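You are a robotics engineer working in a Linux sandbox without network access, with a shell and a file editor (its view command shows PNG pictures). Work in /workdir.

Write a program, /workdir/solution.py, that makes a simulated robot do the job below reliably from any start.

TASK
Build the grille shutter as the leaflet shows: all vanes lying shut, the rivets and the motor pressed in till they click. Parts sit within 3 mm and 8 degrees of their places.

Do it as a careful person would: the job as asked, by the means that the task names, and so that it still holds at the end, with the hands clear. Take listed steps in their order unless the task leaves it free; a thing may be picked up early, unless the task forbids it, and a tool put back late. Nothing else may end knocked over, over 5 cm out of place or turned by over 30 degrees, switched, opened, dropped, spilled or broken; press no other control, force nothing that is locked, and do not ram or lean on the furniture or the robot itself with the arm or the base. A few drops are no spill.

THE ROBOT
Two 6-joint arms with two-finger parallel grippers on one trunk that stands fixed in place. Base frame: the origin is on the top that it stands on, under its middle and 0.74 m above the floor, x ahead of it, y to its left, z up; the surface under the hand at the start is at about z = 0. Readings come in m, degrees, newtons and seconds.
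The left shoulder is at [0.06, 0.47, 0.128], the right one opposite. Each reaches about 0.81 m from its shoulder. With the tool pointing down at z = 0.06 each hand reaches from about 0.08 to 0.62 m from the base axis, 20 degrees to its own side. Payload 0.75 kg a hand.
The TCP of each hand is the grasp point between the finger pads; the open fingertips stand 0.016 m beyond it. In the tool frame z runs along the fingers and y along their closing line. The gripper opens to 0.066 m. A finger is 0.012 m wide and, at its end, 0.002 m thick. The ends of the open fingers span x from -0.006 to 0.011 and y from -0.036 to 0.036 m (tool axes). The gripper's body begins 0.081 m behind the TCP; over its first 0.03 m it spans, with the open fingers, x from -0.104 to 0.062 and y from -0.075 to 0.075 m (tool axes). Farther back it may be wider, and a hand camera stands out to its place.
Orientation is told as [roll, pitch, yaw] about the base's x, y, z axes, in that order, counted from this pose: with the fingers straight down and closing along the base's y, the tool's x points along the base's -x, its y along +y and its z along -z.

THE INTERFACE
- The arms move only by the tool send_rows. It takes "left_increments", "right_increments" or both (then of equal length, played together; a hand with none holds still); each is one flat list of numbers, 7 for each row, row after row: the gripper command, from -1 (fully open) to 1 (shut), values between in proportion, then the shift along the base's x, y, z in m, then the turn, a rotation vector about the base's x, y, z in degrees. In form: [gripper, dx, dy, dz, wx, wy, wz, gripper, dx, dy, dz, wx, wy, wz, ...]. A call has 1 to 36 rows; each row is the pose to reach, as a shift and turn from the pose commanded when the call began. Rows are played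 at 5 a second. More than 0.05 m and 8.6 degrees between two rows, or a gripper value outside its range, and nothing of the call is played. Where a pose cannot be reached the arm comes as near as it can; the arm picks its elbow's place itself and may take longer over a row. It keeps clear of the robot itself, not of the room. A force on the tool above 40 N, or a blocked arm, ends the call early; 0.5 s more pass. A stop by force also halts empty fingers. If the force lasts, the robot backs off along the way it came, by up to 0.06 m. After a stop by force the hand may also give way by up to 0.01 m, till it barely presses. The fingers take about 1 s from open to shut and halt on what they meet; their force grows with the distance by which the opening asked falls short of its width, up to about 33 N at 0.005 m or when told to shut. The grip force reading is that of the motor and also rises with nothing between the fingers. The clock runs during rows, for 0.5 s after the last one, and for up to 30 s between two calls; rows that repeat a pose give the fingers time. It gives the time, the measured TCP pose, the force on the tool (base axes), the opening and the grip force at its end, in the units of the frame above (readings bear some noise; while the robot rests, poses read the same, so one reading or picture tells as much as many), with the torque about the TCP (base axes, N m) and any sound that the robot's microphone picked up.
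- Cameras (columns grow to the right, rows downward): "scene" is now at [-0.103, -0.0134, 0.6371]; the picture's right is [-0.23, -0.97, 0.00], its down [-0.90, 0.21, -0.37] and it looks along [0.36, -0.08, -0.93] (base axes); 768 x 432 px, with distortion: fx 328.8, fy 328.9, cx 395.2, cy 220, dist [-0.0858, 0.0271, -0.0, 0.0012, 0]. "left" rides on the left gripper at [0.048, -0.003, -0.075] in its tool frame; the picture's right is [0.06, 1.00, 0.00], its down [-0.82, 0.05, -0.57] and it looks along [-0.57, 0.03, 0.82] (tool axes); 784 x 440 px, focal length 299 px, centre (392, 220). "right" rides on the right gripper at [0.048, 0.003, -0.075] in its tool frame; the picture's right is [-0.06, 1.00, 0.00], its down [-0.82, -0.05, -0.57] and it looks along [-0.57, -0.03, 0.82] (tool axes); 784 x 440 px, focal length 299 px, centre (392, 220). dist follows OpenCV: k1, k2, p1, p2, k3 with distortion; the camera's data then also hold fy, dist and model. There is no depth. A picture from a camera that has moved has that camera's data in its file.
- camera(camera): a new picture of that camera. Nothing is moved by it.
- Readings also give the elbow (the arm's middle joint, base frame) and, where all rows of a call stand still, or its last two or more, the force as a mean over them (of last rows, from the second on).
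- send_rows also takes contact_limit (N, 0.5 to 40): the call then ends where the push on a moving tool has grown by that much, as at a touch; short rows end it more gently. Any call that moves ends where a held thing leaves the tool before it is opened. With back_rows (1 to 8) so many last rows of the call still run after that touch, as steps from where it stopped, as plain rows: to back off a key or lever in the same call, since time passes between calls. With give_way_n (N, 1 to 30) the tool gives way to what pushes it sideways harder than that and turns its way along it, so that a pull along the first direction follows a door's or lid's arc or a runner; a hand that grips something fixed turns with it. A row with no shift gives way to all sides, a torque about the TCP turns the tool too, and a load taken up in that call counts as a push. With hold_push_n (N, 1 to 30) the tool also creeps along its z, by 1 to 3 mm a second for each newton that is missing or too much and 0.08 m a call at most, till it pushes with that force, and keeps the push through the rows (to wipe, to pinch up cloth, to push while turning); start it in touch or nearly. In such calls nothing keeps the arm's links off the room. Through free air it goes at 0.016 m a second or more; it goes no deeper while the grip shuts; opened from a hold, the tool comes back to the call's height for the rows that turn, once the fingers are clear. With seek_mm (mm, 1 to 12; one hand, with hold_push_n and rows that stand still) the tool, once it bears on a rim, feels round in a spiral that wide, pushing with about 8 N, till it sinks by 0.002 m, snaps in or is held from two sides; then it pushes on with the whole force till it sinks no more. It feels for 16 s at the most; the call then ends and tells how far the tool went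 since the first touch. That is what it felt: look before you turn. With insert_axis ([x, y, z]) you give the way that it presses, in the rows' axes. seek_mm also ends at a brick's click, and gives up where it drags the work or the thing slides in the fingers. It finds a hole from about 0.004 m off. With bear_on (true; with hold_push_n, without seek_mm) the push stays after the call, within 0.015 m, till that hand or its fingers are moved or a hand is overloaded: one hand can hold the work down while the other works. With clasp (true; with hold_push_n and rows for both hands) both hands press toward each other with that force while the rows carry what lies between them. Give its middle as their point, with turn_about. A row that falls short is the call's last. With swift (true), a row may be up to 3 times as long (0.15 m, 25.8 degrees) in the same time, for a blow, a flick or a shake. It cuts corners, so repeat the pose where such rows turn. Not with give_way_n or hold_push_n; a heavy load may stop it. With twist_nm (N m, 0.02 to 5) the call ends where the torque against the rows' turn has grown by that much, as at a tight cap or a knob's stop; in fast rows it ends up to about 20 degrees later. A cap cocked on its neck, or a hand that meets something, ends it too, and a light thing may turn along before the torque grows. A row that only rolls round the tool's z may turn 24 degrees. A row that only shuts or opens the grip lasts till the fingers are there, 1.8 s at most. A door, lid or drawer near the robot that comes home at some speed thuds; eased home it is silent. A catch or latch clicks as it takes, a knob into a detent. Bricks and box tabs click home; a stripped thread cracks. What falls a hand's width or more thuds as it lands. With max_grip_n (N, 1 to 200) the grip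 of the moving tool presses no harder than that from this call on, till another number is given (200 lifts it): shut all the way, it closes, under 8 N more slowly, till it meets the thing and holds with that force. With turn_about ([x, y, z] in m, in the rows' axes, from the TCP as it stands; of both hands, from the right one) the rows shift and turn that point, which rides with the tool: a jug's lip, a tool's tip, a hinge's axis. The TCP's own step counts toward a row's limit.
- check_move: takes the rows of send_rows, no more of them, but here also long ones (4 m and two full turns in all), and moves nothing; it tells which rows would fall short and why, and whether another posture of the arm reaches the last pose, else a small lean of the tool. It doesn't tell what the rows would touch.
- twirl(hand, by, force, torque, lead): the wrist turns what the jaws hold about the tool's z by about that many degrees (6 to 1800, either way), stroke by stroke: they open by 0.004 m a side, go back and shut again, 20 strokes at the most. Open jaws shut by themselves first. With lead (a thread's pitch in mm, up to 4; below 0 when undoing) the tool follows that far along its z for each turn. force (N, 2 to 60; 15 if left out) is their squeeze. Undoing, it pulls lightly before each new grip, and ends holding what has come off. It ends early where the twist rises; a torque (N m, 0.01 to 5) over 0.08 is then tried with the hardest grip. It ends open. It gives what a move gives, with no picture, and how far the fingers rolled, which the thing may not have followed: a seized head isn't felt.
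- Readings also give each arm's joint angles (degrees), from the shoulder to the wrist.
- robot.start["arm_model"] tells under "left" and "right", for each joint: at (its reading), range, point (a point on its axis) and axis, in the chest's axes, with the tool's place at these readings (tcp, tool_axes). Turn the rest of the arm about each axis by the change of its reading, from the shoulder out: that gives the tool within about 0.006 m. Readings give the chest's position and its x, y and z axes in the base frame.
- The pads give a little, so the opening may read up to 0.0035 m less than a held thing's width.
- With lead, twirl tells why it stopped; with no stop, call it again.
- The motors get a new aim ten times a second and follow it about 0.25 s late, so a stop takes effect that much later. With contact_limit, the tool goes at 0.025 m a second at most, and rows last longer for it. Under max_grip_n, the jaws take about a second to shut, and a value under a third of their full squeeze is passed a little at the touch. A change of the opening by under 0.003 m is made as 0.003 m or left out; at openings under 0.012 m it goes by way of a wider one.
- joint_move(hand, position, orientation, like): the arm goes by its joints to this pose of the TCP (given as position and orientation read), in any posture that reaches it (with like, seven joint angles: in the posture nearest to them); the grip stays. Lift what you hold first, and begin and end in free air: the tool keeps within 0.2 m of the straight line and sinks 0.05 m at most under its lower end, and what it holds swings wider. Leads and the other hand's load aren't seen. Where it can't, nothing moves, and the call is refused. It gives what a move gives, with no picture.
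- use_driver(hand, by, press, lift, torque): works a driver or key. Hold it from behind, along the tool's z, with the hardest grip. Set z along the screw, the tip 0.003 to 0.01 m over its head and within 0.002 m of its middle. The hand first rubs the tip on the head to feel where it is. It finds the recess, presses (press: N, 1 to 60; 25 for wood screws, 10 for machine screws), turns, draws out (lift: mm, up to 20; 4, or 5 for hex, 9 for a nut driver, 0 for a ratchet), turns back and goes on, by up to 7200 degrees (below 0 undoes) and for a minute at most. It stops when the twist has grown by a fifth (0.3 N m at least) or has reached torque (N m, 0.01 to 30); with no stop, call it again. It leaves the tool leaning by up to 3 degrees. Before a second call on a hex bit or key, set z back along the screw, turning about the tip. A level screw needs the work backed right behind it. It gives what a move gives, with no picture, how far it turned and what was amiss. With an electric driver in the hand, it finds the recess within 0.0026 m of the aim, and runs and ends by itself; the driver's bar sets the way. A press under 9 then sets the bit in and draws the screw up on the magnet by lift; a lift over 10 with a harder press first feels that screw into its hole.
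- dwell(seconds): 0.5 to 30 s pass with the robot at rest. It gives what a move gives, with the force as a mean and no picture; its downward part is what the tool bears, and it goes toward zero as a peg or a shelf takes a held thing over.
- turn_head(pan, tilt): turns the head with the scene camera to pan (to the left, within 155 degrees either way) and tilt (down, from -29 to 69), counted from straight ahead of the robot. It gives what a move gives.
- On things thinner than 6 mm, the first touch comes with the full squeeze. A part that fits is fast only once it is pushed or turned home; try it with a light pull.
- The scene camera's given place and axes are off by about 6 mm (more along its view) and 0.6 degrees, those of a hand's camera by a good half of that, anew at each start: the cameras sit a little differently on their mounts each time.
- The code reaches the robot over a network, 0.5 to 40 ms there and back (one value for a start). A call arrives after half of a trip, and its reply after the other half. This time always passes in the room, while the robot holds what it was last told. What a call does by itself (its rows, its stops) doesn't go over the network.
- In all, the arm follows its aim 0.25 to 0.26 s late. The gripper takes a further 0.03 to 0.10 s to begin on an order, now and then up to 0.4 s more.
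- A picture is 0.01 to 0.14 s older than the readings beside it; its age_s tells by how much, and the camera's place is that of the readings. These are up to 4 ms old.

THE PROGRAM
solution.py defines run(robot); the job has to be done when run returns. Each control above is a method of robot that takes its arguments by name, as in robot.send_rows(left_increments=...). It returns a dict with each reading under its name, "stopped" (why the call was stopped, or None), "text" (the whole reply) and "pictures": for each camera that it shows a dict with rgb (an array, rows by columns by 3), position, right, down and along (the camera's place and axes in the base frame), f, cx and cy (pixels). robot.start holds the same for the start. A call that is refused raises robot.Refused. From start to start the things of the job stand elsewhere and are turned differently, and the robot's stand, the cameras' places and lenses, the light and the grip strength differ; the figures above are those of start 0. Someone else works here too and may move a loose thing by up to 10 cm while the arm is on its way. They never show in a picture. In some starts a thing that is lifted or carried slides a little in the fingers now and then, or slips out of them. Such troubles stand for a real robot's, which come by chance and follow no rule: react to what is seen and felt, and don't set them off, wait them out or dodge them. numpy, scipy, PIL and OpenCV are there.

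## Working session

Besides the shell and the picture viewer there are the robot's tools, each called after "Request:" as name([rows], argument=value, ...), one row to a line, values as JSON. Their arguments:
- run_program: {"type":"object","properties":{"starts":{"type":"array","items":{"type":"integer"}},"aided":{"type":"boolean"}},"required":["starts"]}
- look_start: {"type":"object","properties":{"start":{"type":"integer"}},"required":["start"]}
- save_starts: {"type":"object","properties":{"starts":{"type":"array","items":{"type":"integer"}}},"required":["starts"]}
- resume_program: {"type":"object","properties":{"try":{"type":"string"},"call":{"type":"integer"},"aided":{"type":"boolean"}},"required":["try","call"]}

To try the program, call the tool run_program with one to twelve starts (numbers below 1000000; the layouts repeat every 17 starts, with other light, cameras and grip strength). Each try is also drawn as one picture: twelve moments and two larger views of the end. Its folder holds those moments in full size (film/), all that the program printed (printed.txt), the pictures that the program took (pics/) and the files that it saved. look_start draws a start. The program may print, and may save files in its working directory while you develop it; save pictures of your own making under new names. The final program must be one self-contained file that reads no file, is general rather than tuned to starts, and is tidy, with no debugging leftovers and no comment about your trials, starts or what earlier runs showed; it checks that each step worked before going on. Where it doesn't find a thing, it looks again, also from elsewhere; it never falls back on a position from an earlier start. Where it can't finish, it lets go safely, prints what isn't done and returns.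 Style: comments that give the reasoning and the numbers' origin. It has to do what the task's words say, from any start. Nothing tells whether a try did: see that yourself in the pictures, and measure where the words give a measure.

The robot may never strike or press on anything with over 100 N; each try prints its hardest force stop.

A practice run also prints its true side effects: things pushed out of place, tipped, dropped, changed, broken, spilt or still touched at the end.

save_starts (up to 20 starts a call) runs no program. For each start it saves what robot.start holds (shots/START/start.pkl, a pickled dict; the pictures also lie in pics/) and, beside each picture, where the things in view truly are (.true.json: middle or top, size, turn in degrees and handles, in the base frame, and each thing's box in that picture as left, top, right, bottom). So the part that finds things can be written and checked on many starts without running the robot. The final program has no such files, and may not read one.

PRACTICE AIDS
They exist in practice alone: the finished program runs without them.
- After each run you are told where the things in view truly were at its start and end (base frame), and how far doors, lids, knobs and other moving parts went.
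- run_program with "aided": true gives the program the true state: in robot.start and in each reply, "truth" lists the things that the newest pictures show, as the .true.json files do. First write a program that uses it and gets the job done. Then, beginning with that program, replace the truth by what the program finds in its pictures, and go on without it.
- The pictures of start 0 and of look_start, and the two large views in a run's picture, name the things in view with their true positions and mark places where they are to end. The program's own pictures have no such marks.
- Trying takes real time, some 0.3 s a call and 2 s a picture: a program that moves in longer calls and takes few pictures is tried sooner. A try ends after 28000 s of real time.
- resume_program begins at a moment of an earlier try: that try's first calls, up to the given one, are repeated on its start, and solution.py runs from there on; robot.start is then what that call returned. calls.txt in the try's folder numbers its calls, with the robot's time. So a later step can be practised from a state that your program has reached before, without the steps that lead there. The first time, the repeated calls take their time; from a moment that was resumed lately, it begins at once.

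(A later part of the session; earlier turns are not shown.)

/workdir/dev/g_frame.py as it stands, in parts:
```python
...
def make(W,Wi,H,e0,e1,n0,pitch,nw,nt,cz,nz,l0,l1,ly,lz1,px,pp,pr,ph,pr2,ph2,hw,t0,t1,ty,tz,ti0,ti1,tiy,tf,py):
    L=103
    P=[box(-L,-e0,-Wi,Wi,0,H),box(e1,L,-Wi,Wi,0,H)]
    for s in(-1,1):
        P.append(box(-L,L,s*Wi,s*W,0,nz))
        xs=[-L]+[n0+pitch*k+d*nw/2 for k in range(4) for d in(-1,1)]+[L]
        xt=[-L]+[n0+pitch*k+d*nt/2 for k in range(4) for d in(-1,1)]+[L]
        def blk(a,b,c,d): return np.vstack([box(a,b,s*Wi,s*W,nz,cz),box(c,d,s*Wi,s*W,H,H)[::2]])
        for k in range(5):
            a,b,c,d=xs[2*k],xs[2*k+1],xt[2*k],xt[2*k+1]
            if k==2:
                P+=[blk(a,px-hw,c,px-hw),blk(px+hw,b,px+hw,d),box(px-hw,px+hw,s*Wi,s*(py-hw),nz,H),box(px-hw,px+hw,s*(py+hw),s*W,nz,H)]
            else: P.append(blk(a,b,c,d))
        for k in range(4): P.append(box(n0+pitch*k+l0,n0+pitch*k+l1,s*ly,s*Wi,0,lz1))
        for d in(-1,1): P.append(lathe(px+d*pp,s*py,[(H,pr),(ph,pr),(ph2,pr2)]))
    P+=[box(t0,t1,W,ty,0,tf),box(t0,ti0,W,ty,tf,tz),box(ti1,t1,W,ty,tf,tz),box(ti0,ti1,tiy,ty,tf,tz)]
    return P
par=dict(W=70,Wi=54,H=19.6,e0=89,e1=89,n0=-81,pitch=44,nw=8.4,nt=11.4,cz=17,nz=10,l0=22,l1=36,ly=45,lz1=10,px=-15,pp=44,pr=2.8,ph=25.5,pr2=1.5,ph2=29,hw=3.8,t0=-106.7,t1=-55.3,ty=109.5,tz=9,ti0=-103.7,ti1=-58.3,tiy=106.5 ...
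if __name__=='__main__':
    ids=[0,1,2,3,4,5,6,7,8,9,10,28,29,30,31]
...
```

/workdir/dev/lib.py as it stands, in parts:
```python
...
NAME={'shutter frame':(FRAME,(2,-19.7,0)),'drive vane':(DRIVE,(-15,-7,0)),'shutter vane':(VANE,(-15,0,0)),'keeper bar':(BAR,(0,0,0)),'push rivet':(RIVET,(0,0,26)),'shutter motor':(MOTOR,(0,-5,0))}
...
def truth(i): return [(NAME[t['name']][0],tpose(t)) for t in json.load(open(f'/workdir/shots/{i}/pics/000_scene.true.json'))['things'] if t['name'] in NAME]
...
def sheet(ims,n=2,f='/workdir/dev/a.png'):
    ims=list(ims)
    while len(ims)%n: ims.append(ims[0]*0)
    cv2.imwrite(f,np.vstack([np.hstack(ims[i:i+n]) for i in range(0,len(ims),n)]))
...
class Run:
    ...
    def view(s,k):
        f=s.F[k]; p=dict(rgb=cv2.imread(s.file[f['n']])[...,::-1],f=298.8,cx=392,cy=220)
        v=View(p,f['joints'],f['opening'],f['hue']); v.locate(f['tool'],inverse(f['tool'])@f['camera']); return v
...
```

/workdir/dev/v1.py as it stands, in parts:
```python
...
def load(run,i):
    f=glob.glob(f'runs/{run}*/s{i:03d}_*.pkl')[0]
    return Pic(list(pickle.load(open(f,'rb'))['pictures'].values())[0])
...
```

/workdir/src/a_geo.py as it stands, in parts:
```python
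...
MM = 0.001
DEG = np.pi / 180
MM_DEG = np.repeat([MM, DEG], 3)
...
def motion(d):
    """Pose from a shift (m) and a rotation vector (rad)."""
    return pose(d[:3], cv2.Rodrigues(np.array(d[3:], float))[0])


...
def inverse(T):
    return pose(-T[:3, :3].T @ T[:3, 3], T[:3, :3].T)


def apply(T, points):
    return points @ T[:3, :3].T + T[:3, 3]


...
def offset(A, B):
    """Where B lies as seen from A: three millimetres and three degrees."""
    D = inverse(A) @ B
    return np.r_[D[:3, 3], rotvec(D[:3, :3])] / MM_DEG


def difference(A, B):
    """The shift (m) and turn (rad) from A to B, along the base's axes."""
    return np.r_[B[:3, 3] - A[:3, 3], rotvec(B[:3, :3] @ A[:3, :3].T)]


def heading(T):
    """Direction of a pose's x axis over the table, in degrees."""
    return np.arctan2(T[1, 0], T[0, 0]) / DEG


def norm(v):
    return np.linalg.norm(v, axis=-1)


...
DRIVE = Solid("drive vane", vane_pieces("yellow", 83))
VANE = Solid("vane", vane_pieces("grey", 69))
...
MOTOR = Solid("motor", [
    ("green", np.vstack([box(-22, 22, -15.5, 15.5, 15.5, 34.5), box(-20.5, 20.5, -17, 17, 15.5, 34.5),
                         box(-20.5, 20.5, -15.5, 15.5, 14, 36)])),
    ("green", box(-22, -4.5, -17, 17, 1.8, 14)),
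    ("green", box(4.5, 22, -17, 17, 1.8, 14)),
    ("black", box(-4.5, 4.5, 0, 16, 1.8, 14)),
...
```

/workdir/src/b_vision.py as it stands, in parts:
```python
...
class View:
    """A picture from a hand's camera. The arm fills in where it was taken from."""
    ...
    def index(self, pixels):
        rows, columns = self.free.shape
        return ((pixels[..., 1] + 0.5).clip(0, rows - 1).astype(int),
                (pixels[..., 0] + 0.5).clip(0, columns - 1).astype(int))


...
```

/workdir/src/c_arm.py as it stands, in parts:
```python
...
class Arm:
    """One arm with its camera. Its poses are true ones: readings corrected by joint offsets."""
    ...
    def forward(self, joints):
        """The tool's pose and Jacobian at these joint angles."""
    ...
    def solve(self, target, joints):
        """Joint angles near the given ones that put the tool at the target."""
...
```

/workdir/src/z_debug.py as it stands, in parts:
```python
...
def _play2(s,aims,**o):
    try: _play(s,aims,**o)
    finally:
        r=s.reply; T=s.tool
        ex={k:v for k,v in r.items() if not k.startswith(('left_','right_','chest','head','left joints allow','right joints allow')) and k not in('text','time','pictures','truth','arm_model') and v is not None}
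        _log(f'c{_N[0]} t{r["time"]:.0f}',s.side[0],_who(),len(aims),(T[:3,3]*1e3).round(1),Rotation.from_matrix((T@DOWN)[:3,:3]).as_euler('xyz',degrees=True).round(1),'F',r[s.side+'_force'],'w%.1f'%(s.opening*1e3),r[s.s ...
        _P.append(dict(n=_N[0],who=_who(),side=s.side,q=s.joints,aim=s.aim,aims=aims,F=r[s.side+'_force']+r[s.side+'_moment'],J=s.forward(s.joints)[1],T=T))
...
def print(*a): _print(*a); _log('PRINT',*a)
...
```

```bash
cd /workdir && cat > dev/s1.py <<'E'
exec(open('/workdir/dev/lib.py').read())
class Rb: pass
for n,i in (('013_start0',0),('012_start12',12)):
  r=Run(n); P={p['n']:p for p in r.P}
  rb=Rb(); rb.start=pickle.load(open(f'shots/{i}/start.pkl','rb'))
  for side in ('left','right'):
    a=Arm(rb,side); seen=set(); print(n,side,a.mount[:3,3]*1e3)
    for f in r.F:
      if f['n']-1 in P and f['side']==side==P[f['n']-1]['side'] and f['n'] not in seen and len(seen)<11:
        seen.add(f['n']); A=a.forward(P[f['n']-1]['q'])[0]; B=a.forward(f['joints'])[0]
        print(f['n'],offset(A,B),difference(A,B)[:3]*1e3,(f['joints']-P[f['n']-1]['q'])/DEG)
E
python dev/s1.py; ls runs/013_start0/pics | head -8; cat runs/013_start0/pics/002_*.json
```

```text
013_start0 left [ 48.83  -2.2  -74.26]
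7 [-0.48 -1.3  -0.47 -0.08 -0.09  0.02] [-1.29 -0.4   0.57] [ 0.2  -0.07  0.   -0.09 -0.05  0.2 ]
10 [-0.38 -1.45 -0.72 -0.16 -0.08  0.03] [-1.46  0.11  0.78] [ 0.36 -0.26  0.12 -0.51 -0.17  0.71]
13 [-1.53 -1.24 -0.41 -0.09  0.02  0.09] [-1.72  1.05 -0.01] [ 0.19 -0.32  0.47 -0.06 -0.28  0.1 ]
16 [-1.12 -1.42 -0.27 -0.11 -0.01  0.08] [-1.68  0.35  0.64] [ 0.18 -0.31  0.41 -0.03 -0.26  0.06]
19 [-0.2  -0.87  0.25 -0.03 -0.05  0.1 ] [-0.53 -0.74  0.2 ] [ 0.1   0.03 -0.11 -0.02 -0.04  0.04]
22 [-0.31 -0.12 -0.25  0.01 -0.03  0.06] [ 0.35 -0.02  0.23] [-0.04  0.01 -0.05 -0.02  0.03 -0.06]
25 [-0.35  0.2  -0.45  0.02 -0.01  0.  ] [0.35 0.42 0.26] [-0.07 -0.08  0.07  0.09  0.02 -0.14]
28 [-0.14 -0.34 -0.26 -0.05 -0.02  0.07] [ 0.13 -0.3   0.31] [ 0.01  0.07 -0.19 -0.04  0.16 -0.04]
73 [-0.55 -1.31 -0.67 -0.1  -0.05  0.06] [-1.32  0.41  0.75] [ 0.24 -0.32  0.21  0.31 -0.26 -0.17]
76 [-0.5  -1.29 -1.12 -0.03 -0.04  0.05] [-1.32  1.1   0.46] [ 0.12 -0.25  0.36  0.18  0.09 -0.16]
103 [-0.39 -1.1  -0.91 -0.04 -0.05  0.07] [-1.12  0.69  0.68] [ 0.14 -0.31  0.22  0.19 -0.12 -0.13]
013_start0 right [ 47.99   2.78 -73.73]
33 [ 0.26  0.33 -0.1  -0.13  0.12 -0.01] [-0.33 -0.27  0.06] [-0.01  0.03 -0.06  0.09  0.19 -0.05]
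36 [ 0.75  0.31  0.16 -0.08  0.14  0.03] [-0.3  -0.51 -0.58] [-0.02 -0.    0.06 -0.04  0.11  0.03]
39 [-0.03  0.7  -0.13 -0.18  0.04 -0.07] [-0.14 -0.67 -0.18] [ 0.02 -0.04  0.02 -0.18  0.15  0.08]
42 [ 0.35  0.35  0.07 -0.13  0.05 -0.02] [-0.01 -0.47 -0.17] [-0.02  0.02 -0.   -0.03  0.12 -0.03]
45 [ 0.01 -0.26 -0.07 -0.01  0.13  0.06] [ 0.19 -0.18 -0.07] [-0.04  0.08 -0.1  -0.02  0.16  0.04]
48 [ 0.17 -0.66 -0.15 -0.02  0.02  0.05] [-0.14 -0.67 -0.13] [-0.06 -0.11  0.15  0.06 -0.01 -0.05]
51 [-0.22 -0.54 -0.06 -0.02  0.03 -0.03] [ 0.23 -0.47 -0.26] [-0.11 -0.02  0.1   0.35 -0.   -0.46]
54 [ 0.1   0.07  0.2   0.03  0.02 -0.03] [-0.1   0.1  -0.19] [ 0.01  0.05 -0.03  0.01  0.02 -0.03]
58 [ 0.15 -0.11  0.07  0.01 -0.01 -0.02] [-0.14 -0.12 -0.07] [ 0.01 -0.03  0.04 -0.01 -0.01 -0.  ]
60 [ 0.25 -0.2   0.37 -0.06  0.02  0.08] [-0.24 -0.2  -0.37] [-0.03 -0.02  0.11  0.07 -0.11  0.01]
69 [ 0.09 -0.02  0.03 -0.   -0.03  0.07] [-0.09 -0.02 -0.03] [ 0.03 -0.03  0.03 -0.02 -0.03  0.1 ]
012_start12 left [ 48.49  -1.88 -74.2 ]
7 [ 0.46 -1.46 -0.39  0.04  0.05 -0.05] [-1.45  0.52  0.34] [ 0.17 -0.13  0.11 -0.    0.07  0.22]
10 [ 0.69 -1.48 -0.69  0.03  0.09 -0.03] [-1.53  0.86  0.27] [ 0.22 -0.27  0.14 -0.26  0.11  0.45]
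13 [-1.11 -2.26 -0.23  0.03  0.04 -0.03] [-1.63  1.87 -0.48] [ 0.14 -0.36  0.57 -0.07 -0.22  0.16]
16 [ 0.12 -2.35 -0.04  0.1   0.08 -0.04] [-1.59  1.72  0.24] [ 0.11 -0.36  0.55 -0.03 -0.1   0.08]
19 [ 0.63 -0.74 -0.17 -0.03  0.01 -0.03] [-0.72  0.04  0.67] [ 0.08 -0.12  0.06 -0.02  0.02  0.13]
22 [ 0.06 -0.04 -0.52 -0.02 -0.   -0.02] [0.05 0.19 0.48] [-0.02 -0.04 -0.05 -0.03  0.11  0.06]
25 [ 0.09  0.24 -0.42  0.06  0.04  0.01] [-0.11  0.43  0.22] [-0.03 -0.1   0.13  0.24 -0.03 -0.26]
28 [-0.03  0.26 -0.13 -0.03 -0.05 -0.05] [0.02 0.28 0.09] [ 0.01 -0.04  0.04 -0.06  0.02  0.08]
32 [ 0.3   0.12  0.08 -0.02 -0.05 -0.04] [-0.31  0.1  -0.06] [ 0.08 -0.03  0.05 -0.06 -0.02  0.14]
35 [ 0.08  0.21 -0.11 -0.    0.01  0.01] [-0.09  0.2   0.11] [-0.01 -0.04  0.04  0.01  0.02 -0.03]
43 [ 0.26  0.14  0.01  0.02 -0.02  0.03] [-0.27  0.12  0.01] [ 0.04 -0.05  0.07 -0.01 -0.04  0.01]
012_start12 right [ 48.01   3.03 -73.25]
161 [ 0.23 -0.19  0.2   0.02 -0.02 -0.02] [ 0.18 -0.19 -0.24] [-0.03 -0.03  0.09 -0.   -0.08 -0.05]
164 [ 0.83 -0.16 -0.49  0.02 -0.05 -0.04] [ 0.14 -0.96 -0.08] [-0.16 -0.19  0.18  0.12  0.02 -0.26]
167 [ 0.17  0.42 -0.14  0.05  0.02 -0.  ] [ 0.08 -0.46 -0.05] [-0.04 -0.09  0.13  0.02 -0.08 -0.06]
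170 [ 0.53 -0.1  -0.17  0.08 -0.03 -0.06] [ 0.46 -0.33 -0.  ] [-0.07 -0.07  0.12  0.02 -0.1  -0.14]
173 [-0.29 -0.88 -0.14 -0.01  0.    0.01] [ 0.76 -0.37 -0.39] [-0.11  0.05 -0.01 -0.01  0.02 -0.1 ]
176 [-0.08 -0.75 -0.29  0.02 -0.04 -0.01] [ 0.09 -0.8  -0.06] [-0.05 -0.12  0.14 -0.03 -0.   -0.05]
179 [ 0.22 -0.97 -0.58 -0.04 -0.02 -0.05] [-0.28 -1.12 -0.06] [-0.02 -0.19  0.28  0.2  -0.11 -0.26]
182 [ 0.08 -0.21  0.05  0.    0.    0.02] [-0.09 -0.2  -0.07] [ 0.   -0.03  0.06  0.   -0.03  0.02]
186 [-0.04 -0.38  0.03  0.03 -0.05 -0.05] [ 0.37 -0.08 -0.04] [-0.05 -0.04  0.05 -0.06 -0.04 -0.07]
190 [-0.13 -0.03  0.04  0.04 -0.05 -0.  ] [ 0.06  0.11 -0.04] [ 0.03  0.    0.01 -0.06 -0.05  0.06]
196 [-0.05 -0.44  0.02  0.09 -0.05 -0.  ] [ 0.44 -0.07 -0.02] [-0.02 -0.03  0.03 -0.11 -0.02  0.04]
000_left.json
000_left.png
000_right.json
000_right.png
000_scene.json
000_scene.png
005_scene.json
005_scene.pngcat: 'runs/013_start0/pics/002_*.json': No such file or directory
```

```bash
cd /workdir && cat > dev/fg.py <<'E'
exec(open('/workdir/dev/lib.py').read())
from scipy.sparse import lil_matrix
class Rb: pass
def nominal(side):
    s=1 if side=='left' else -1
    return None
groups=[]  # (mount,[views])
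R0={}
for i in range(37):
  rb=Rb(); rb.start=pickle.load(open(f'shots/{i}/start.pkl','rb'))
  for side in ('left','right'):
    a=Arm(rb,side); v=View(rb.start['pictures'][side],a.joints,a.opening,None); vs=[v]
    for n in {0:['013_start0'],12:['012_start12']}.get(i,[]):
        r=Run(n); seen=set()
        for k,f in enumerate(r.F):
            if f['side']==side and f['n'] not in seen: seen.add(f['n']); vs.append(r.view(k))
    for v in vs: v.grey=np.log(v.image.mean(2)+8); v.lin=v.image.mean(2); v.colours=None; v.image=None
    groups.append((a.mount,vs,side,i))
# params: xa, xb, t, xd, yd, xe, ye, zt, y0
p=np.array([-5,5,2,21,19,-21,4.2,16,0.])
def lines(p,w):
    xa,xb,t,xd,yd,xe,ye,zt,y0=p; L=[]
    for s in (-1,1):
        f=lambda x,y,z:np.array([x,s*(y+w*500),z])*MM
        A,B,C,D,E=f(xa,y0,zt),f(xb,y0,zt),f(xb,t,zt),f(xd,yd,-42),f(xe,ye,-42)
        L+=[(A,B),(A,E),(C,D)]
    return np.array(L)
SP=[np.linspace(.2,.8,6),np.linspace(.06,.9,14),np.linspace(.04,.85,14)]*2
SG=[1,-1,1,-1,1,-1]
def proj(M,P): q=apply(inverse(M),P); return 298.8*q[...,:2]/q[...,2:]+(391.5,219.5)
X=np.zeros((len(groups),6))
def observe(M,v,reach):
    out=[]
    for j,(a,b) in enumerate(lines(p,v.opening)):
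        u=proj(M,a+(b-a)*SP[j][:,None]); t=u[-1]-u[0]; n=np.array([-t[1],t[0]])/norm(t)*SG[j]
        st=np.arange(-reach-2,reach+2.1,.25); w=(u[:,None]+st[:,None]*n).astype(np.float32)
        g=cv2.remap(v.lin,w,None,cv2.INTER_CUBIC,borderMode=1)
        sl=(g[:,10:-6]-g[:,6:-10])*(g[:,:-16]<85)*(g[:,16:]>110); k=sl.argmax(1); ok=(sl.max(1)>15)&(u>3).all(1)&(u<(780,436)).all(1)
        out+=[(j,*w[m,k[m]+8]) for m in np.flatnonzero(ok)]
    return np.array(out).reshape(-1,3)
def res(p,M,v,o):
    U=proj(M,lines(p,v.opening))[o[:,0].astype(int)]; t=U[:,1]-U[:,0]; d=o[:,1:]-U[:,0]
    return (t[:,0]*d[:,1]-t[:,1]*d[:,0])/norm(t)
S=np.repeat([2.5,.35],3)*MM_DEG
for it,reach in enumerate((25,14,6,3,2)):
    O=[[observe(M@motion(x*S),v,reach) for v in vs] for (M,vs,_,_),x in zip(groups,X)]
    def f(z):
        out=[]
        for (M,vs,_,_),x,oo in zip(groups,z[9:].reshape(-1,6),O):
            M=M@motion(x*S); out+=[x*.3]+[res(z[:9],M,v,o) for v,o in zip(vs,oo)]
        return np.concatenate(out)
    ns=[6+sum(map(len,oo)) for oo in O]; sp=lil_matrix((sum(ns),9+6*len(ns))); sp[:,:9]=1
    for g,(a,b) in enumerate(zip(np.cumsum([0]+ns),np.cumsum(ns))): sp[a:b,9+6*g:15+6*g]=1
    s=least_squares(f,np.r_[p,X.ravel()],jac_sparsity=sp,loss='cauchy',f_scale=max(1,reach/5),max_nfev=25,x_scale='jac'); p=s.x[:9]; X=s.x[9:].reshape(-1,6)
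    print(p,len(s.fun),'med',np.median(abs(s.fun)),'X',(X*S/MM_DEG).mean(0),(X*S/MM_DEG).std(0))
for g in (0,1,24,25): print(groups[g][2:],(groups[g][0]@motion(X[g]*S))[:3,3]*1e3,X[g]*S/MM_DEG)
for side in (0,1):
    P=np.array([(g[0]@motion(x*S))[:3,3]*1e3 for g,x in zip(groups[side::2],X[side::2])]); Q=np.array([g[0][:3,3]*1e3 for g in groups[side::2]]); print(P.mean(0),P.std(0),Q.mean(0),Q.std(0),(P-Q).std(0))
E
time python dev/fg.py
```

```text
[ -4.29   5.44   4.12  20.72  20.88 -21.5    4.59  16.51   0.37] 8821 med 0.5061203618919766 X [-1.13 -2.63 -5.62 -0.22 -0.39  1.3 ] [ 7.8  30.84 57.87  3.59  2.66 11.78]
[ -4.29   5.44   4.12  20.72  20.88 -21.5    4.59  16.51   0.37] 8658 med 0.5000016449178966 X [-0.39  0.95  0.51 -0.6  -0.12  0.8 ] [1.82 1.22 6.23 0.6  0.74 7.45]
[ -4.29   5.44   4.12  20.72  20.88 -21.5    4.59  16.51   0.37] 8443 med 0.4999997838495004 X [-0.39  0.95  0.54 -0.61 -0.12  0.79] [1.8  1.22 6.01 0.59 0.73 7.43]
[ -4.29   5.44   4.12  20.72  20.88 -21.5    4.59  16.51   0.37] 8275 med 0.4999990349834052 X [-0.38  0.95  0.57 -0.61 -0.12  0.79] [1.77 1.22 5.79 0.59 0.73 7.38]
[ -4.29   5.44   4.12  20.72  20.88 -21.5    4.59  16.51   0.37] 8126 med 0.4999978249542612 X [-0.39  0.95  0.57 -0.61 -0.12  0.79] [1.78 1.22 5.84 0.58 0.73 7.39]
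('left', 0) [ 47.99  -2.97 -73.3 ] [-0.82  0.1   1.24 -0.19 -0.42 -0.09]
('right', 0) [ 45.67   4.4  -71.95] [ 1.76  0.8   2.73 -0.28  1.02  0.08]
('left', 12) [ 48.45  -4.21 -77.85] [-2.32  2.02 -3.05 -0.8  -1.26 -0.12]
('right', 12) [ 49.2    2.82 -75.44] [-0.28  0.3  -2.47 -0.28 -0.08  0.51]
[ 46.16  -3.08 -73.42] [2.61 1.35 2.39] [ 48.06  -2.79 -74.31] [0.72 0.79 0.17] [2.57 1.18 2.44]
[ 47.6    2.55 -74.61] [4.72 2.   5.84] [ 47.91   2.94 -73.55] [0.2  0.11 0.25] [4.7  2.   5.86]
real	0m15.552s
user	0m14.834s
sys	0m0.662s
```

```bash
cd /workdir && python - <<'E'
s=open('dev/fg.py').read()
a=s.index("    def f(z):"); b=s.index("for g in (0,1,24,25)")
s=s[:a]+'''    for k in range(5):
        n=9+6*len(groups); H=np.eye(n)*1e-3; gr=np.zeros(n); allr=[]
        for g,((M,vs,_,_),x,oo) in enumerate(zip(groups,X,O)):
            f=lambda z:np.concatenate([res(z[:9],M@motion(z[9:]*S),v,o) for v,o in zip(vs,oo)])
            z=np.r_[p,x]; r=f(z); J=np.array([(f(z+1e-4*e)-r)/1e-4 for e in np.eye(15)]).T
            w=1/(1+(r/(reach/(2+2*k)))**2); ix=np.r_[:9,9+6*g:15+6*g]; allr.append(r)
            H[np.ix_(ix,ix)]+=J.T@(J*w[:,None])+np.diag([0]*9+[.5]*6); gr[ix]+=J.T@(w*r)+np.r_[np.zeros(9),.5*x]
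        if it<2: H[:9,:9]+=np.eye(9)*300
        d=-np.linalg.solve(H,gr); p=p+d[:9]; X=X+d[9:].reshape(-1,6)
    r=np.concatenate(allr); print(p,len(r),'med',np.median(abs(r)),'X',(X*S/MM_DEG).mean(0),(X*S/MM_DEG).std(0),np.bincount(np.vstack([o for oo in O for o in oo])[:,0].astype(int)))
'''+s[b:]+'''
ims=[]
for g,k in ((1,0),(1,12),(25,14),(24,12),(7,0),(30,0)):
    M,vs=groups[g][:2]; M=M@motion(X[g]*S); v=vs[k]; im=cv2.cvtColor(cv2.resize(v.lin.clip(0,255).astype(np.uint8),None,fx=2,fy=2),8)
    for a,b in proj(M,lines(p,v.opening)): cv2.line(im,tuple(((a+.5)*16-4).astype(int)),tuple(((b+.5)*16-4).astype(int)),(0,0,255),1,16,3)
    for o in O[g][k]: cv2.circle(im,tuple(((o[1:]+.5)*2).astype(int)),2,(0,255,0),-1)
    ims.append(im[250:700,400:1170])
sheet(ims,2)
'''
s=s.replace("(25,14,6,3,2)","(25,20,14,6,3,2)")
open('dev/fg.py','w').write(s)
E
time python dev/fg.py
```

```text
[ -4.19   6.24   2.72  19.55  21.85 -21.45   4.89  15.51   0.86] 8377 med 0.29535803857607823 X [-0.39  2.58 -1.07 -0.11 -0.01 -0.02] [1.85 1.67 3.9  0.31 0.34 0.25] [ 635 1904 1640  645 1958 1595]
[ -3.72   6.31   2.68  19.37  22.91 -21.65   4.98  15.34   0.56] 8363 med 0.17712559142750864 X [-0.41  2.57 -1.01 -0.14  0.01 -0.01] [1.84 1.9  3.62 0.29 0.24 0.21] [ 649 1847 1665  656 1891 1655]
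[ -1.14   9.     1.06  20.57  26.93 -21.9    5.72  16.24   0.02] 8281 med 0.15290820605086858 X [-0.43 -0.01 -0.01 -0.01  0.02 -0.01] [1.91 1.98 3.6  0.21 0.24 0.18] [ 638 1820 1666  653 1868 1636]
[ -1.1    8.8    1.82  20.52  27.02 -22.     5.78  16.17   0.01] 8109 med 0.13241540460306134 X [-0.39 -0.01 -0.01 -0.01 -0.    0.  ] [1.9  1.96 3.6  0.19 0.23 0.18] [ 621 1767 1657  638 1836 1590]
[ -1.07   8.69   2.28  20.56  26.89 -22.02   5.79  16.09  -0.01] 7953 med 0.07924433932581072 X [-0.39 -0.01 -0.   -0.01 -0.    0.  ] [1.89 1.95 3.59 0.19 0.21 0.18] [ 584 1727 1612  630 1817 1583]
[ -1.07   8.66   2.36  20.57  26.87 -22.06   5.81  16.11  -0.01] 7869 med 0.060369039364433726 X [-0.39 -0.   -0.   -0.01 -0.   -0.  ] [1.89 1.94 3.58 0.16 0.17 0.18] [ 581 1701 1601  625 1786 1575]
('left', 0) [ 49.56  -3.8  -73.17] [-1.55 -1.31  0.42  0.26  0.11  0.04]
('right', 0) [ 47.06   5.86 -72.  ] [ 3.13 -0.38  1.83  0.32  0.1  -0.03]
('left', 12) [ 50.22  -6.42 -78.98] [-4.42  1.12 -5.06 -0.3   0.08  0.04]
('right', 12) [ 51.03   2.21 -75.66] [-1.   -1.04 -3.67  0.15  0.24  0.39]
[ 47.63  -3.24 -73.71] [2.65 1.56 3.14] [ 48.06  -2.79 -74.31] [0.72 0.79 0.17] [2.66 1.66 3.2 ]
[ 48.34   2.66 -74.15] [2.16 2.08 3.09] [ 47.91   2.94 -73.55] [0.2  0.11 0.25] [2.18 2.11 3.17]
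real	0m12.880s
user	0m12.486s
sys	0m0.502s
```

View /workdir/dev/a.png

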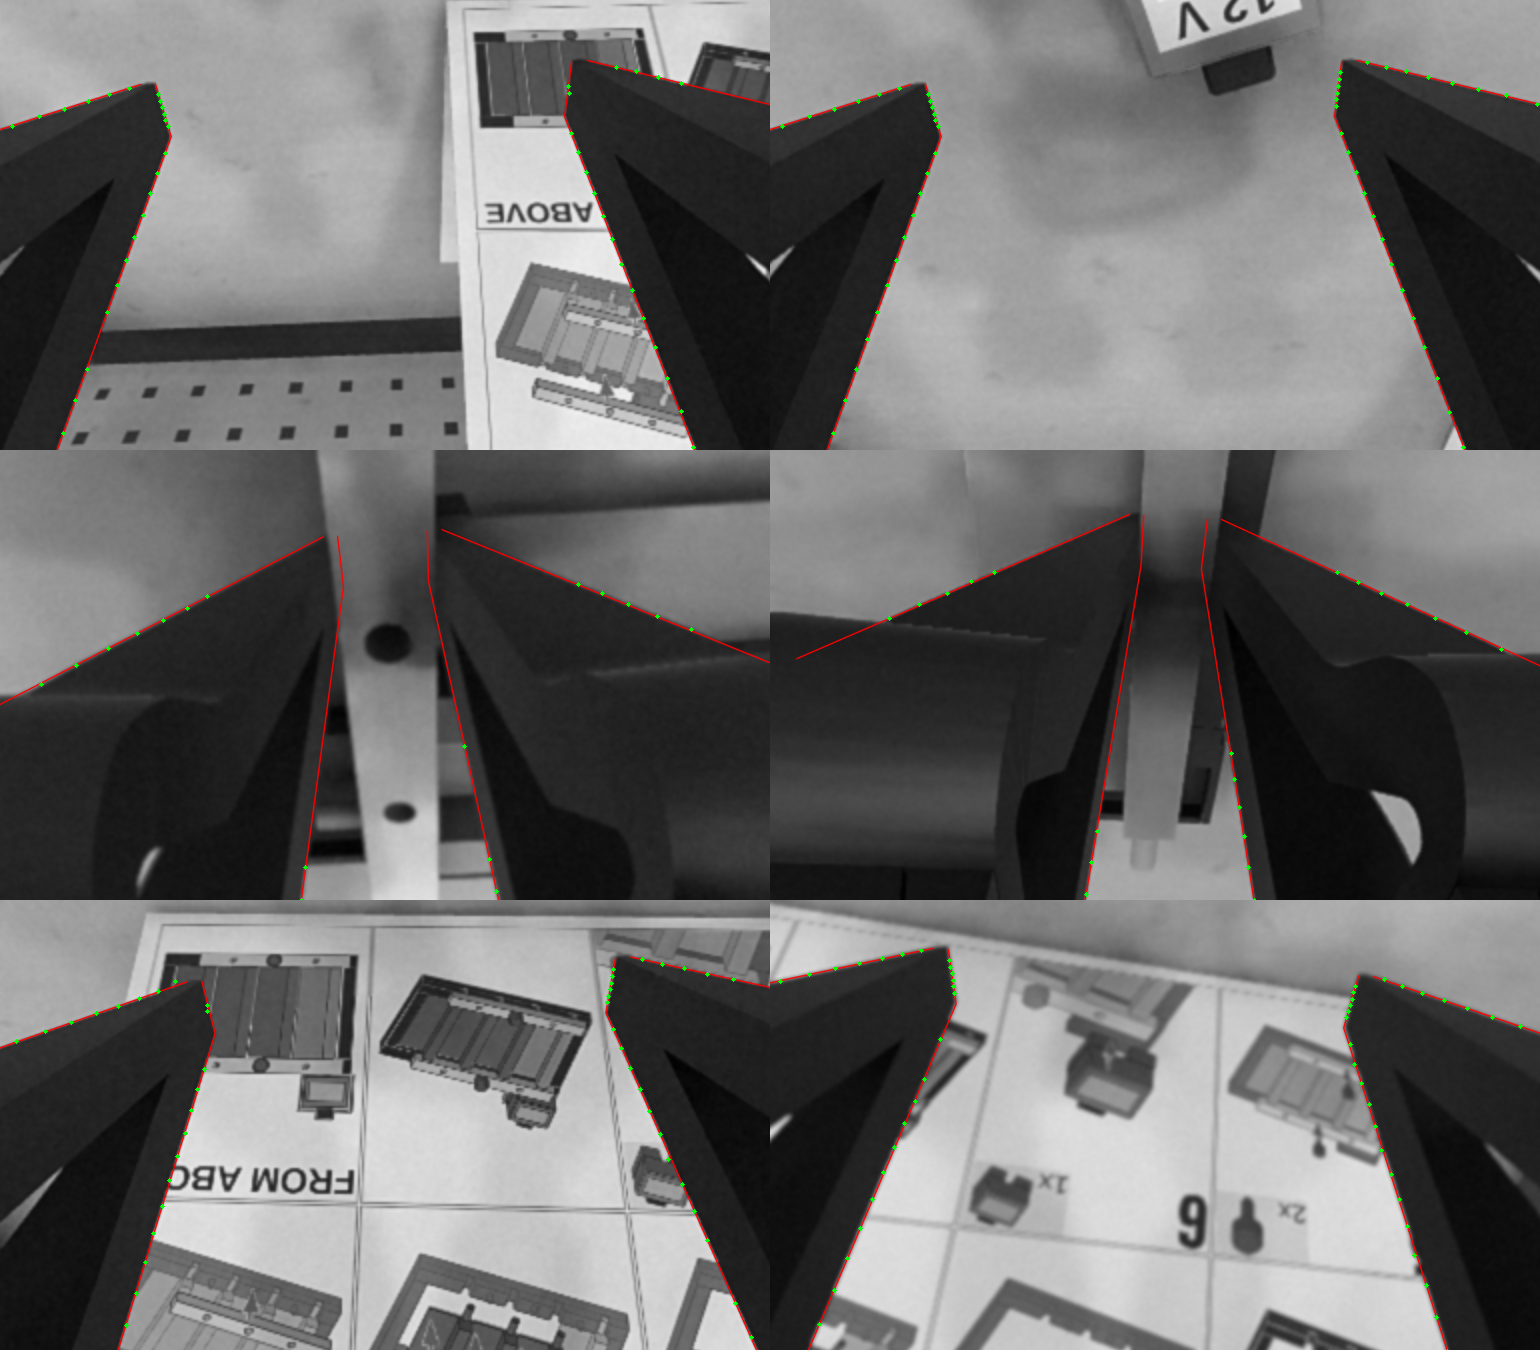

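```bash
cd /workdir
cat > dev/s1.py <<'E'
exec(open('/workdir/dev/lib.py').read())
r=Run('012_start12')
for a,b in zip(r.P,r.P[1:]):
  if 43<b['n']<68 or 196<b['n']<222: print(b['n'],b['who'][:12].ljust(12),len(b['aims']),'daim',(b['aim']-a['aim'])/DEG,'dq',(b['q']-a['q'])/DEG,'lag',(b['aim']-b['q'])/DEG)
E
python dev/s1.py | cut -c1-190
```

```text
44 move<travel< 8 daim [ 13.22  16.6  -18.2   -0.64   3.49   9.9 ] dq [ 13.    15.71 -19.02  -0.56   3.51   9.52] lag [0.43 0.17 0.36 0.07 0.14 0.3 ]
45 move<settle< 1 daim [-0.03 -1.09 -0.44  0.16  0.23 -0.01] dq [ 0.03 -0.02  0.08 -0.03  0.04  0.04] lag [ 0.36 -0.9  -0.16  0.26  0.33  0.24]
46 move<settle< 1 daim [ 0.01 -0.01 -0.41 -0.01  0.01  0.01] dq [ 0.15 -0.14 -0.14  0.13  0.2   0.11] lag [ 0.22 -0.77 -0.44  0.12  0.14  0.15]
47 move<settle< 1 daim [-0.2  -0.04 -0.03  0.03  0.05 -0.31] dq [-0.   -0.05  0.01  0.03 -0.06 -0.01] lag [ 0.03 -0.75 -0.48  0.12  0.25 -0.15]
49 move<settle< 1 daim [-0.36  2.41  1.85  0.19 -2.29 -0.35] dq [-0.04  0.61  1.09  0.2  -2.17 -0.32] lag [-0.3   1.04  0.27  0.1   0.13 -0.18]
50 move<settle< 1 daim [-0.02  0.18  0.23  0.06 -0.53 -0.11] dq [-0.01  0.88  0.13 -0.   -0.19  0.03] lag [-0.31  0.33  0.38  0.17 -0.21 -0.31]
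52 move<settle< 1 daim [-0.    0.38 -0.61  0.01 -0.22 -0.04] dq [-0.06  0.58  0.02  0.21 -0.13 -0.3 ] lag [-0.25  0.13 -0.26 -0.03 -0.3  -0.06]
53 move<settle< 1 daim [ 0.14 -1.05 -0.24 -0.15 -0.    0.43] dq [ 0.02 -0.14  0.05 -0.16 -0.49  0.3 ] lag [-0.13 -0.78 -0.55 -0.02  0.18  0.07]
54 move<settle< 1 daim [ 0.07 -0.04  0.01  0.09  0.18 -0.42] dq [-0.03  0.03 -0.12  0.15  0.34 -0.09] lag [-0.04 -0.84 -0.42 -0.08  0.02 -0.26]
55 move<settle< 1 daim [ 0.17  0.01 -0.   -0.09 -0.13 -0.03] dq [ 0.02 -0.15 -0.15 -0.13 -0.05 -0.  ] lag [ 0.12 -0.68 -0.28 -0.04 -0.07 -0.28]
56 move<settle< 1 daim [ 0.11 -0.04  0.72  0.06 -0.03 -0.  ] dq [-0.02 -0.43  0.05  0.07 -0.21 -0.22] lag [ 0.24 -0.29  0.39 -0.04  0.12 -0.06]
57 move<settle< 1 daim [ 0.09  1.09  0.13 -0.05  0.18  0.44] dq [ 0.01 -0.    0.03  0.12  0.31 -0.04] lag [ 0.32  0.8   0.49 -0.21 -0.01  0.43]
58 move<settle< 1 daim [ 0.   -0.    0.01 -0.   -0.22 -0.01] dq [ 0.1   0.2  -0.05 -0.24 -0.13  0.3 ] lag [ 0.22  0.6   0.54  0.03 -0.11  0.12]
59 move<settle< 1 daim [-0.24  0.05 -0.01  0.14  0.03 -0.23] dq [ 0.04  0.07  0.06 -0.06  0.06  0.06] lag [-0.06  0.58  0.47  0.22 -0.14 -0.17]
60 move<place   3 daim [-0.35  0.92  0.73  0.02 -1.65 -0.22] dq [-0.08  0.97  0.49  0.16 -1.42 -0.14] lag [-0.33  0.53  0.71  0.09 -0.37 -0.25]
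62 fingers<plac 3 daim [0. 0. 0. 0. 0. 0.] dq [-0.16 -0.02  0.44  0.23 -0.36 -0.19] lag [-0.18  0.55  0.28 -0.14 -0.02 -0.06]
63 move<place   4 daim [ 0.   -3.37 -2.61  0.03  4.27  0.13] dq [-0.04 -2.14 -1.84 -0.04  4.01  0.04] lag [-0.14 -0.68 -0.49 -0.07  0.24  0.03]
64 move<place   1 daim [ 0.   -1.49 -1.74 -0.02  3.26  0.09] dq [-0.03 -1.63 -1.73  0.04  3.62 -0.02] lag [-0.11 -0.54 -0.5  -0.13 -0.12  0.14]
66 move<travel< 17 daim [-48.76 -41.51  23.45  -0.33  17.84 -45.28] dq [-49.12 -41.29  21.89   0.86  18.95 -45.39] lag [ 0.26 -0.75  1.07 -1.32 -1.24  0.26]
197 move<travel< 16 daim [-26.02  44.65 -56.99   0.05  14.23 -36.74] dq [-25.77  44.78 -58.57   0.4   15.43 -36.6 ] lag [-0.14 -0.78  0.84 -0.55 -0.61 -0.4 ]
198 move<settle< 1 daim [ 0.56 -0.86 -0.09  0.08  0.11  0.04] dq [-0.   -0.01  0.06 -0.12 -0.39 -0.48] lag [ 0.42 -1.63  0.69 -0.35 -0.11  0.12]
199 move<settle< 1 daim [-0.   -0.    0.02 -0.03 -0.1   0.38] dq [ 0.1  -0.72  0.27 -0.54 -0.24  0.05] lag [ 0.32 -0.91  0.43  0.16  0.04  0.45]
200 move<settle< 1 daim [ 0.02 -0.18  0.06  0.07  0.24  0.01] dq [ 0.12 -0.42 -0.04  0.1   0.49 -0.  ] lag [ 0.23 -0.66  0.54  0.13 -0.21  0.47]
202 move<settle< 1 daim [-0.02  1.74  1.43  0.04 -2.58  0.05] dq [ 0.01  0.12  1.39  0.14 -2.53  0.31] lag [ 0.21  0.95  0.57  0.02 -0.26  0.21]
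203 move<settle< 1 daim [-0.13  0.06  0.3  -0.1  -0.6   0.09] dq [-0.02  0.32  0.79  0.01 -1.11  0.06] lag [ 0.1   0.69  0.08 -0.09  0.25  0.23]
205 move<settle< 1 daim [-0.03  0.16 -0.23 -0.02 -0.42  0.04] dq [ 0.04  0.3  -0.   -0.1  -0.33  0.36] lag [ 0.03  0.55 -0.14 -0.01  0.17 -0.09]
206 move<settle< 1 daim [-0.11  0.08 -0.37  0.05  0.14 -0.4 ] dq [ 0.01  0.11  0.04 -0.06  0.04  0.04] lag [-0.09  0.52 -0.55  0.1   0.26 -0.53]
207 move<place   3 daim [-0.21  0.85  1.77  0.09 -1.98 -0.09] dq [-0.05  0.48  1.19  0.17 -1.82 -0.44] lag [-0.25  0.89  0.04  0.02  0.1  -0.17]
209 fingers<plac 3 daim [0. 0. 0. 0. 0. 0.] dq [ 0.    0.01  0.01  0.   -0.01 -0.  ] lag [-0.25  0.88  0.03  0.02  0.11 -0.17]
210 move<place   4 daim [-0.   -3.25 -2.56 -0.01  3.89  0.06] dq [-0.01 -1.2  -1.93  0.12  4.01 -0.07] lag [-0.24 -1.17 -0.61 -0.11 -0.01 -0.04]
211 move<place   1 daim [-0.   -0.68 -1.76  0.    3.32  0.08] dq [-0.02 -1.01 -2.27  0.04  3.41  0.04] lag [-0.22 -0.83 -0.09 -0.15 -0.1  -0.01]
213 move<travel< 21 daim [-41.87 -52.67  42.19  -0.3   10.92  48.12] dq [-39.09 -53.35  39.59  -2.13  12.71  50.37] lag [-3.   -0.16  2.51  1.68 -1.89 -2.25]
215 move<travel< 20 daim [ 47.42  10.54  14.48   0.16 -24.12 -43.67] dq [ 43.18   9.32  16.85   2.63 -25.28 -46.38] lag [ 1.24  1.07  0.13 -0.79 -0.73  0.46]
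217 move<fetch   2 daim [  0.2    7.18   4.84  -0.3  -11.67   2.31] dq [  1.04   7.49   5.1   -0.92 -12.43   1.81] lag [ 0.4   0.76 -0.12 -0.17  0.03  0.96]
218 move<settle< 1 daim [-0.02  0.19 -0.63  0.02 -0.41 -0.18] dq [ 0.12  0.71  0.12 -0.33 -0.48  0.82] lag [ 0.25  0.24 -0.86  0.18  0.11 -0.04]
219 move<settle< 1 daim [-0.08 -1.02  0.03  0.12  0.18 -0.29] dq [ 0.05 -0.31 -0.09  0.16 -0.2   0.14] lag [ 0.13 -0.48 -0.75  0.13  0.49 -0.48]
221 move<fetch   2 daim [-0.38  3.66  2.29  0.16 -4.69 -0.15] dq [-0.05  2.34  1.12  0.12 -3.76 -0.27] lag [-0.2   0.84  0.42  0.17 -0.45 -0.36]
```

```bash
cd /workdir && cat > dev/s1.py <<'E'
exec(open('/workdir/dev/lib.py').read())
for i in range(17):
    th=json.load(open(f'/workdir/shots/{i}/pics/000_scene.true.json'))['things']
    s=f'{i:2d} '
    for t in th:
        if t['name'] not in NAME and 'holder' not in t['name']: s+=f"{t['name'][:7]} {(np.array(t['centre'])*1e3).round().astype(int)} {t['yaw']:.0f} {(np.array(t['size'])*1e3).round().astype(int) if i<2 else ''}| "
    for S,T in truth(i):
        if S in(VANE,DRIVE,MOTOR) and T[0,3]>.26: s+=f'{S.name[:5]} {(T[:2,3]*1e3).round().astype(int)} {heading(T):.0f}; '
    print(s)
print(sorted(round(heading(T)) for i in range(17) for S,T in truth(i) if S in (VANE,DRIVE)))
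E
python dev/s1.py; ls runs/012_start12 runs/012_start12/film
```

```text
 0 leaflet [472  51 133] -93 [420 193 265]| parts b [490 450  63] -93 [150 235 125]| motor [ 315 -276] -75; 
 1 leaflet [484  12 133] -85 [420 193 265]| parts b [ 490 -550   63] -87 [150 235 125]| parts b [490 450  63] -93 [150 235 125]| drive [268 161] -96; vane [270 247] -85; motor [ 331 -249] -104; 
 2 leaflet [ 495 -140  133] -89 | parts b [490 450  63] -93 | drive [287 137] -115; vane [297 263] -102; motor [ 333 -274] -76; 
 3 leaflet [470 -78 133] -93 | parts b [490 450  63] -93 | vane [301 243] -84; motor [ 281 -239] -92; 
 4 leaflet [478 -51 133] -95 | parts b [ 490 -450   63] -87 | drive [317 273] -84; vane [337 362] -72; motor [ 306 -193] -97; 
 5 leaflet [472 -54 133] -93 | vane [326 260] -81; motor [ 277 -253] -87; 
 6 leaflet [486 -71 133] -86 | parts b [ 490 -550   63] -87 | motor [ 326 -213] -78; 
 7 leaflet [471   5 133] -90 | parts b [490 450  63] -93 | drive [267 181] -107; motor [ 288 -296] -73; 
 8 leaflet [469  37 133] -91 | parts b [490 450  63] -93 | vane [277 286] -85; motor [ 303 -270] -115; 
 9 leaflet [468  28 133] -89 | parts b [490 450  63] -93 | parts b [ 490 -550   63] -87 | motor [ 328 -298] -74; 
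10 leaflet [ 472 -123  133] -97 | parts b [490 450  63] -93 | parts b [ 490 -550   63] -87 | drive [306 193] -94; vane [292 269] -79; motor [ 299 -298] -81; 
11 leaflet [ 486 -135  133] -85 | parts b [ 490 -550   63] -87 | motor [ 276 -316] -55; 
12 leaflet [ 475 -100  133] -97 | parts b [490 450  63] -93 | vane [272 284] -109; motor [ 298 -288] -69; 
13 leaflet [467 -16 133] -86 | parts b [490 450  63] -93 | vane [282 284] -63; motor [ 279 -257] -68; 
14 leaflet [ 487 -112  133] -95 | parts b [490 450  63] -93 | motor [ 284 -232] -96; 
15 leaflet [494  54 133] -94 | parts b [490 450  63] -93 | motor [ 281 -222] -81; 
16 leaflet [ 488 -127  133] -95 | parts b [ 490 -550   63] -87 | drive [269 126] -97; vane [295 266] -92; motor [ 293 -293] -100; 
[-123, -123, -116, -115, -115, -112, -110, -109, -109, -109, -108, -107, -104, -104, -102, -101, -98, -98, -97, -97, -96, -96, -96, -95, -94, -94, -93, -92, -91, -91, -90, -90, -90, -89, -89, -88, -88, -87, -87, -87, -86, -86, -85, -85, -84, -84, -84, -83, -83, -81, -80, -80, -80, -79, -78, -77, -77, -77, -74, -72, -72, -69, -69, -63, -62, -62, -56, -54]
runs/012_start12:
calls.txt
film
film.png
fits.pkl
log.txt
pics
printed.txt
solution.py

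runs/012_start12/film:
00_0s.png
01_20s.png
02_42s.png
03_65s.png
04_83s.png
05_107s.png
06_128s.png
07_158s.png
08_189s.png
09_234s.png
10_281s.png
11_335s.png
```

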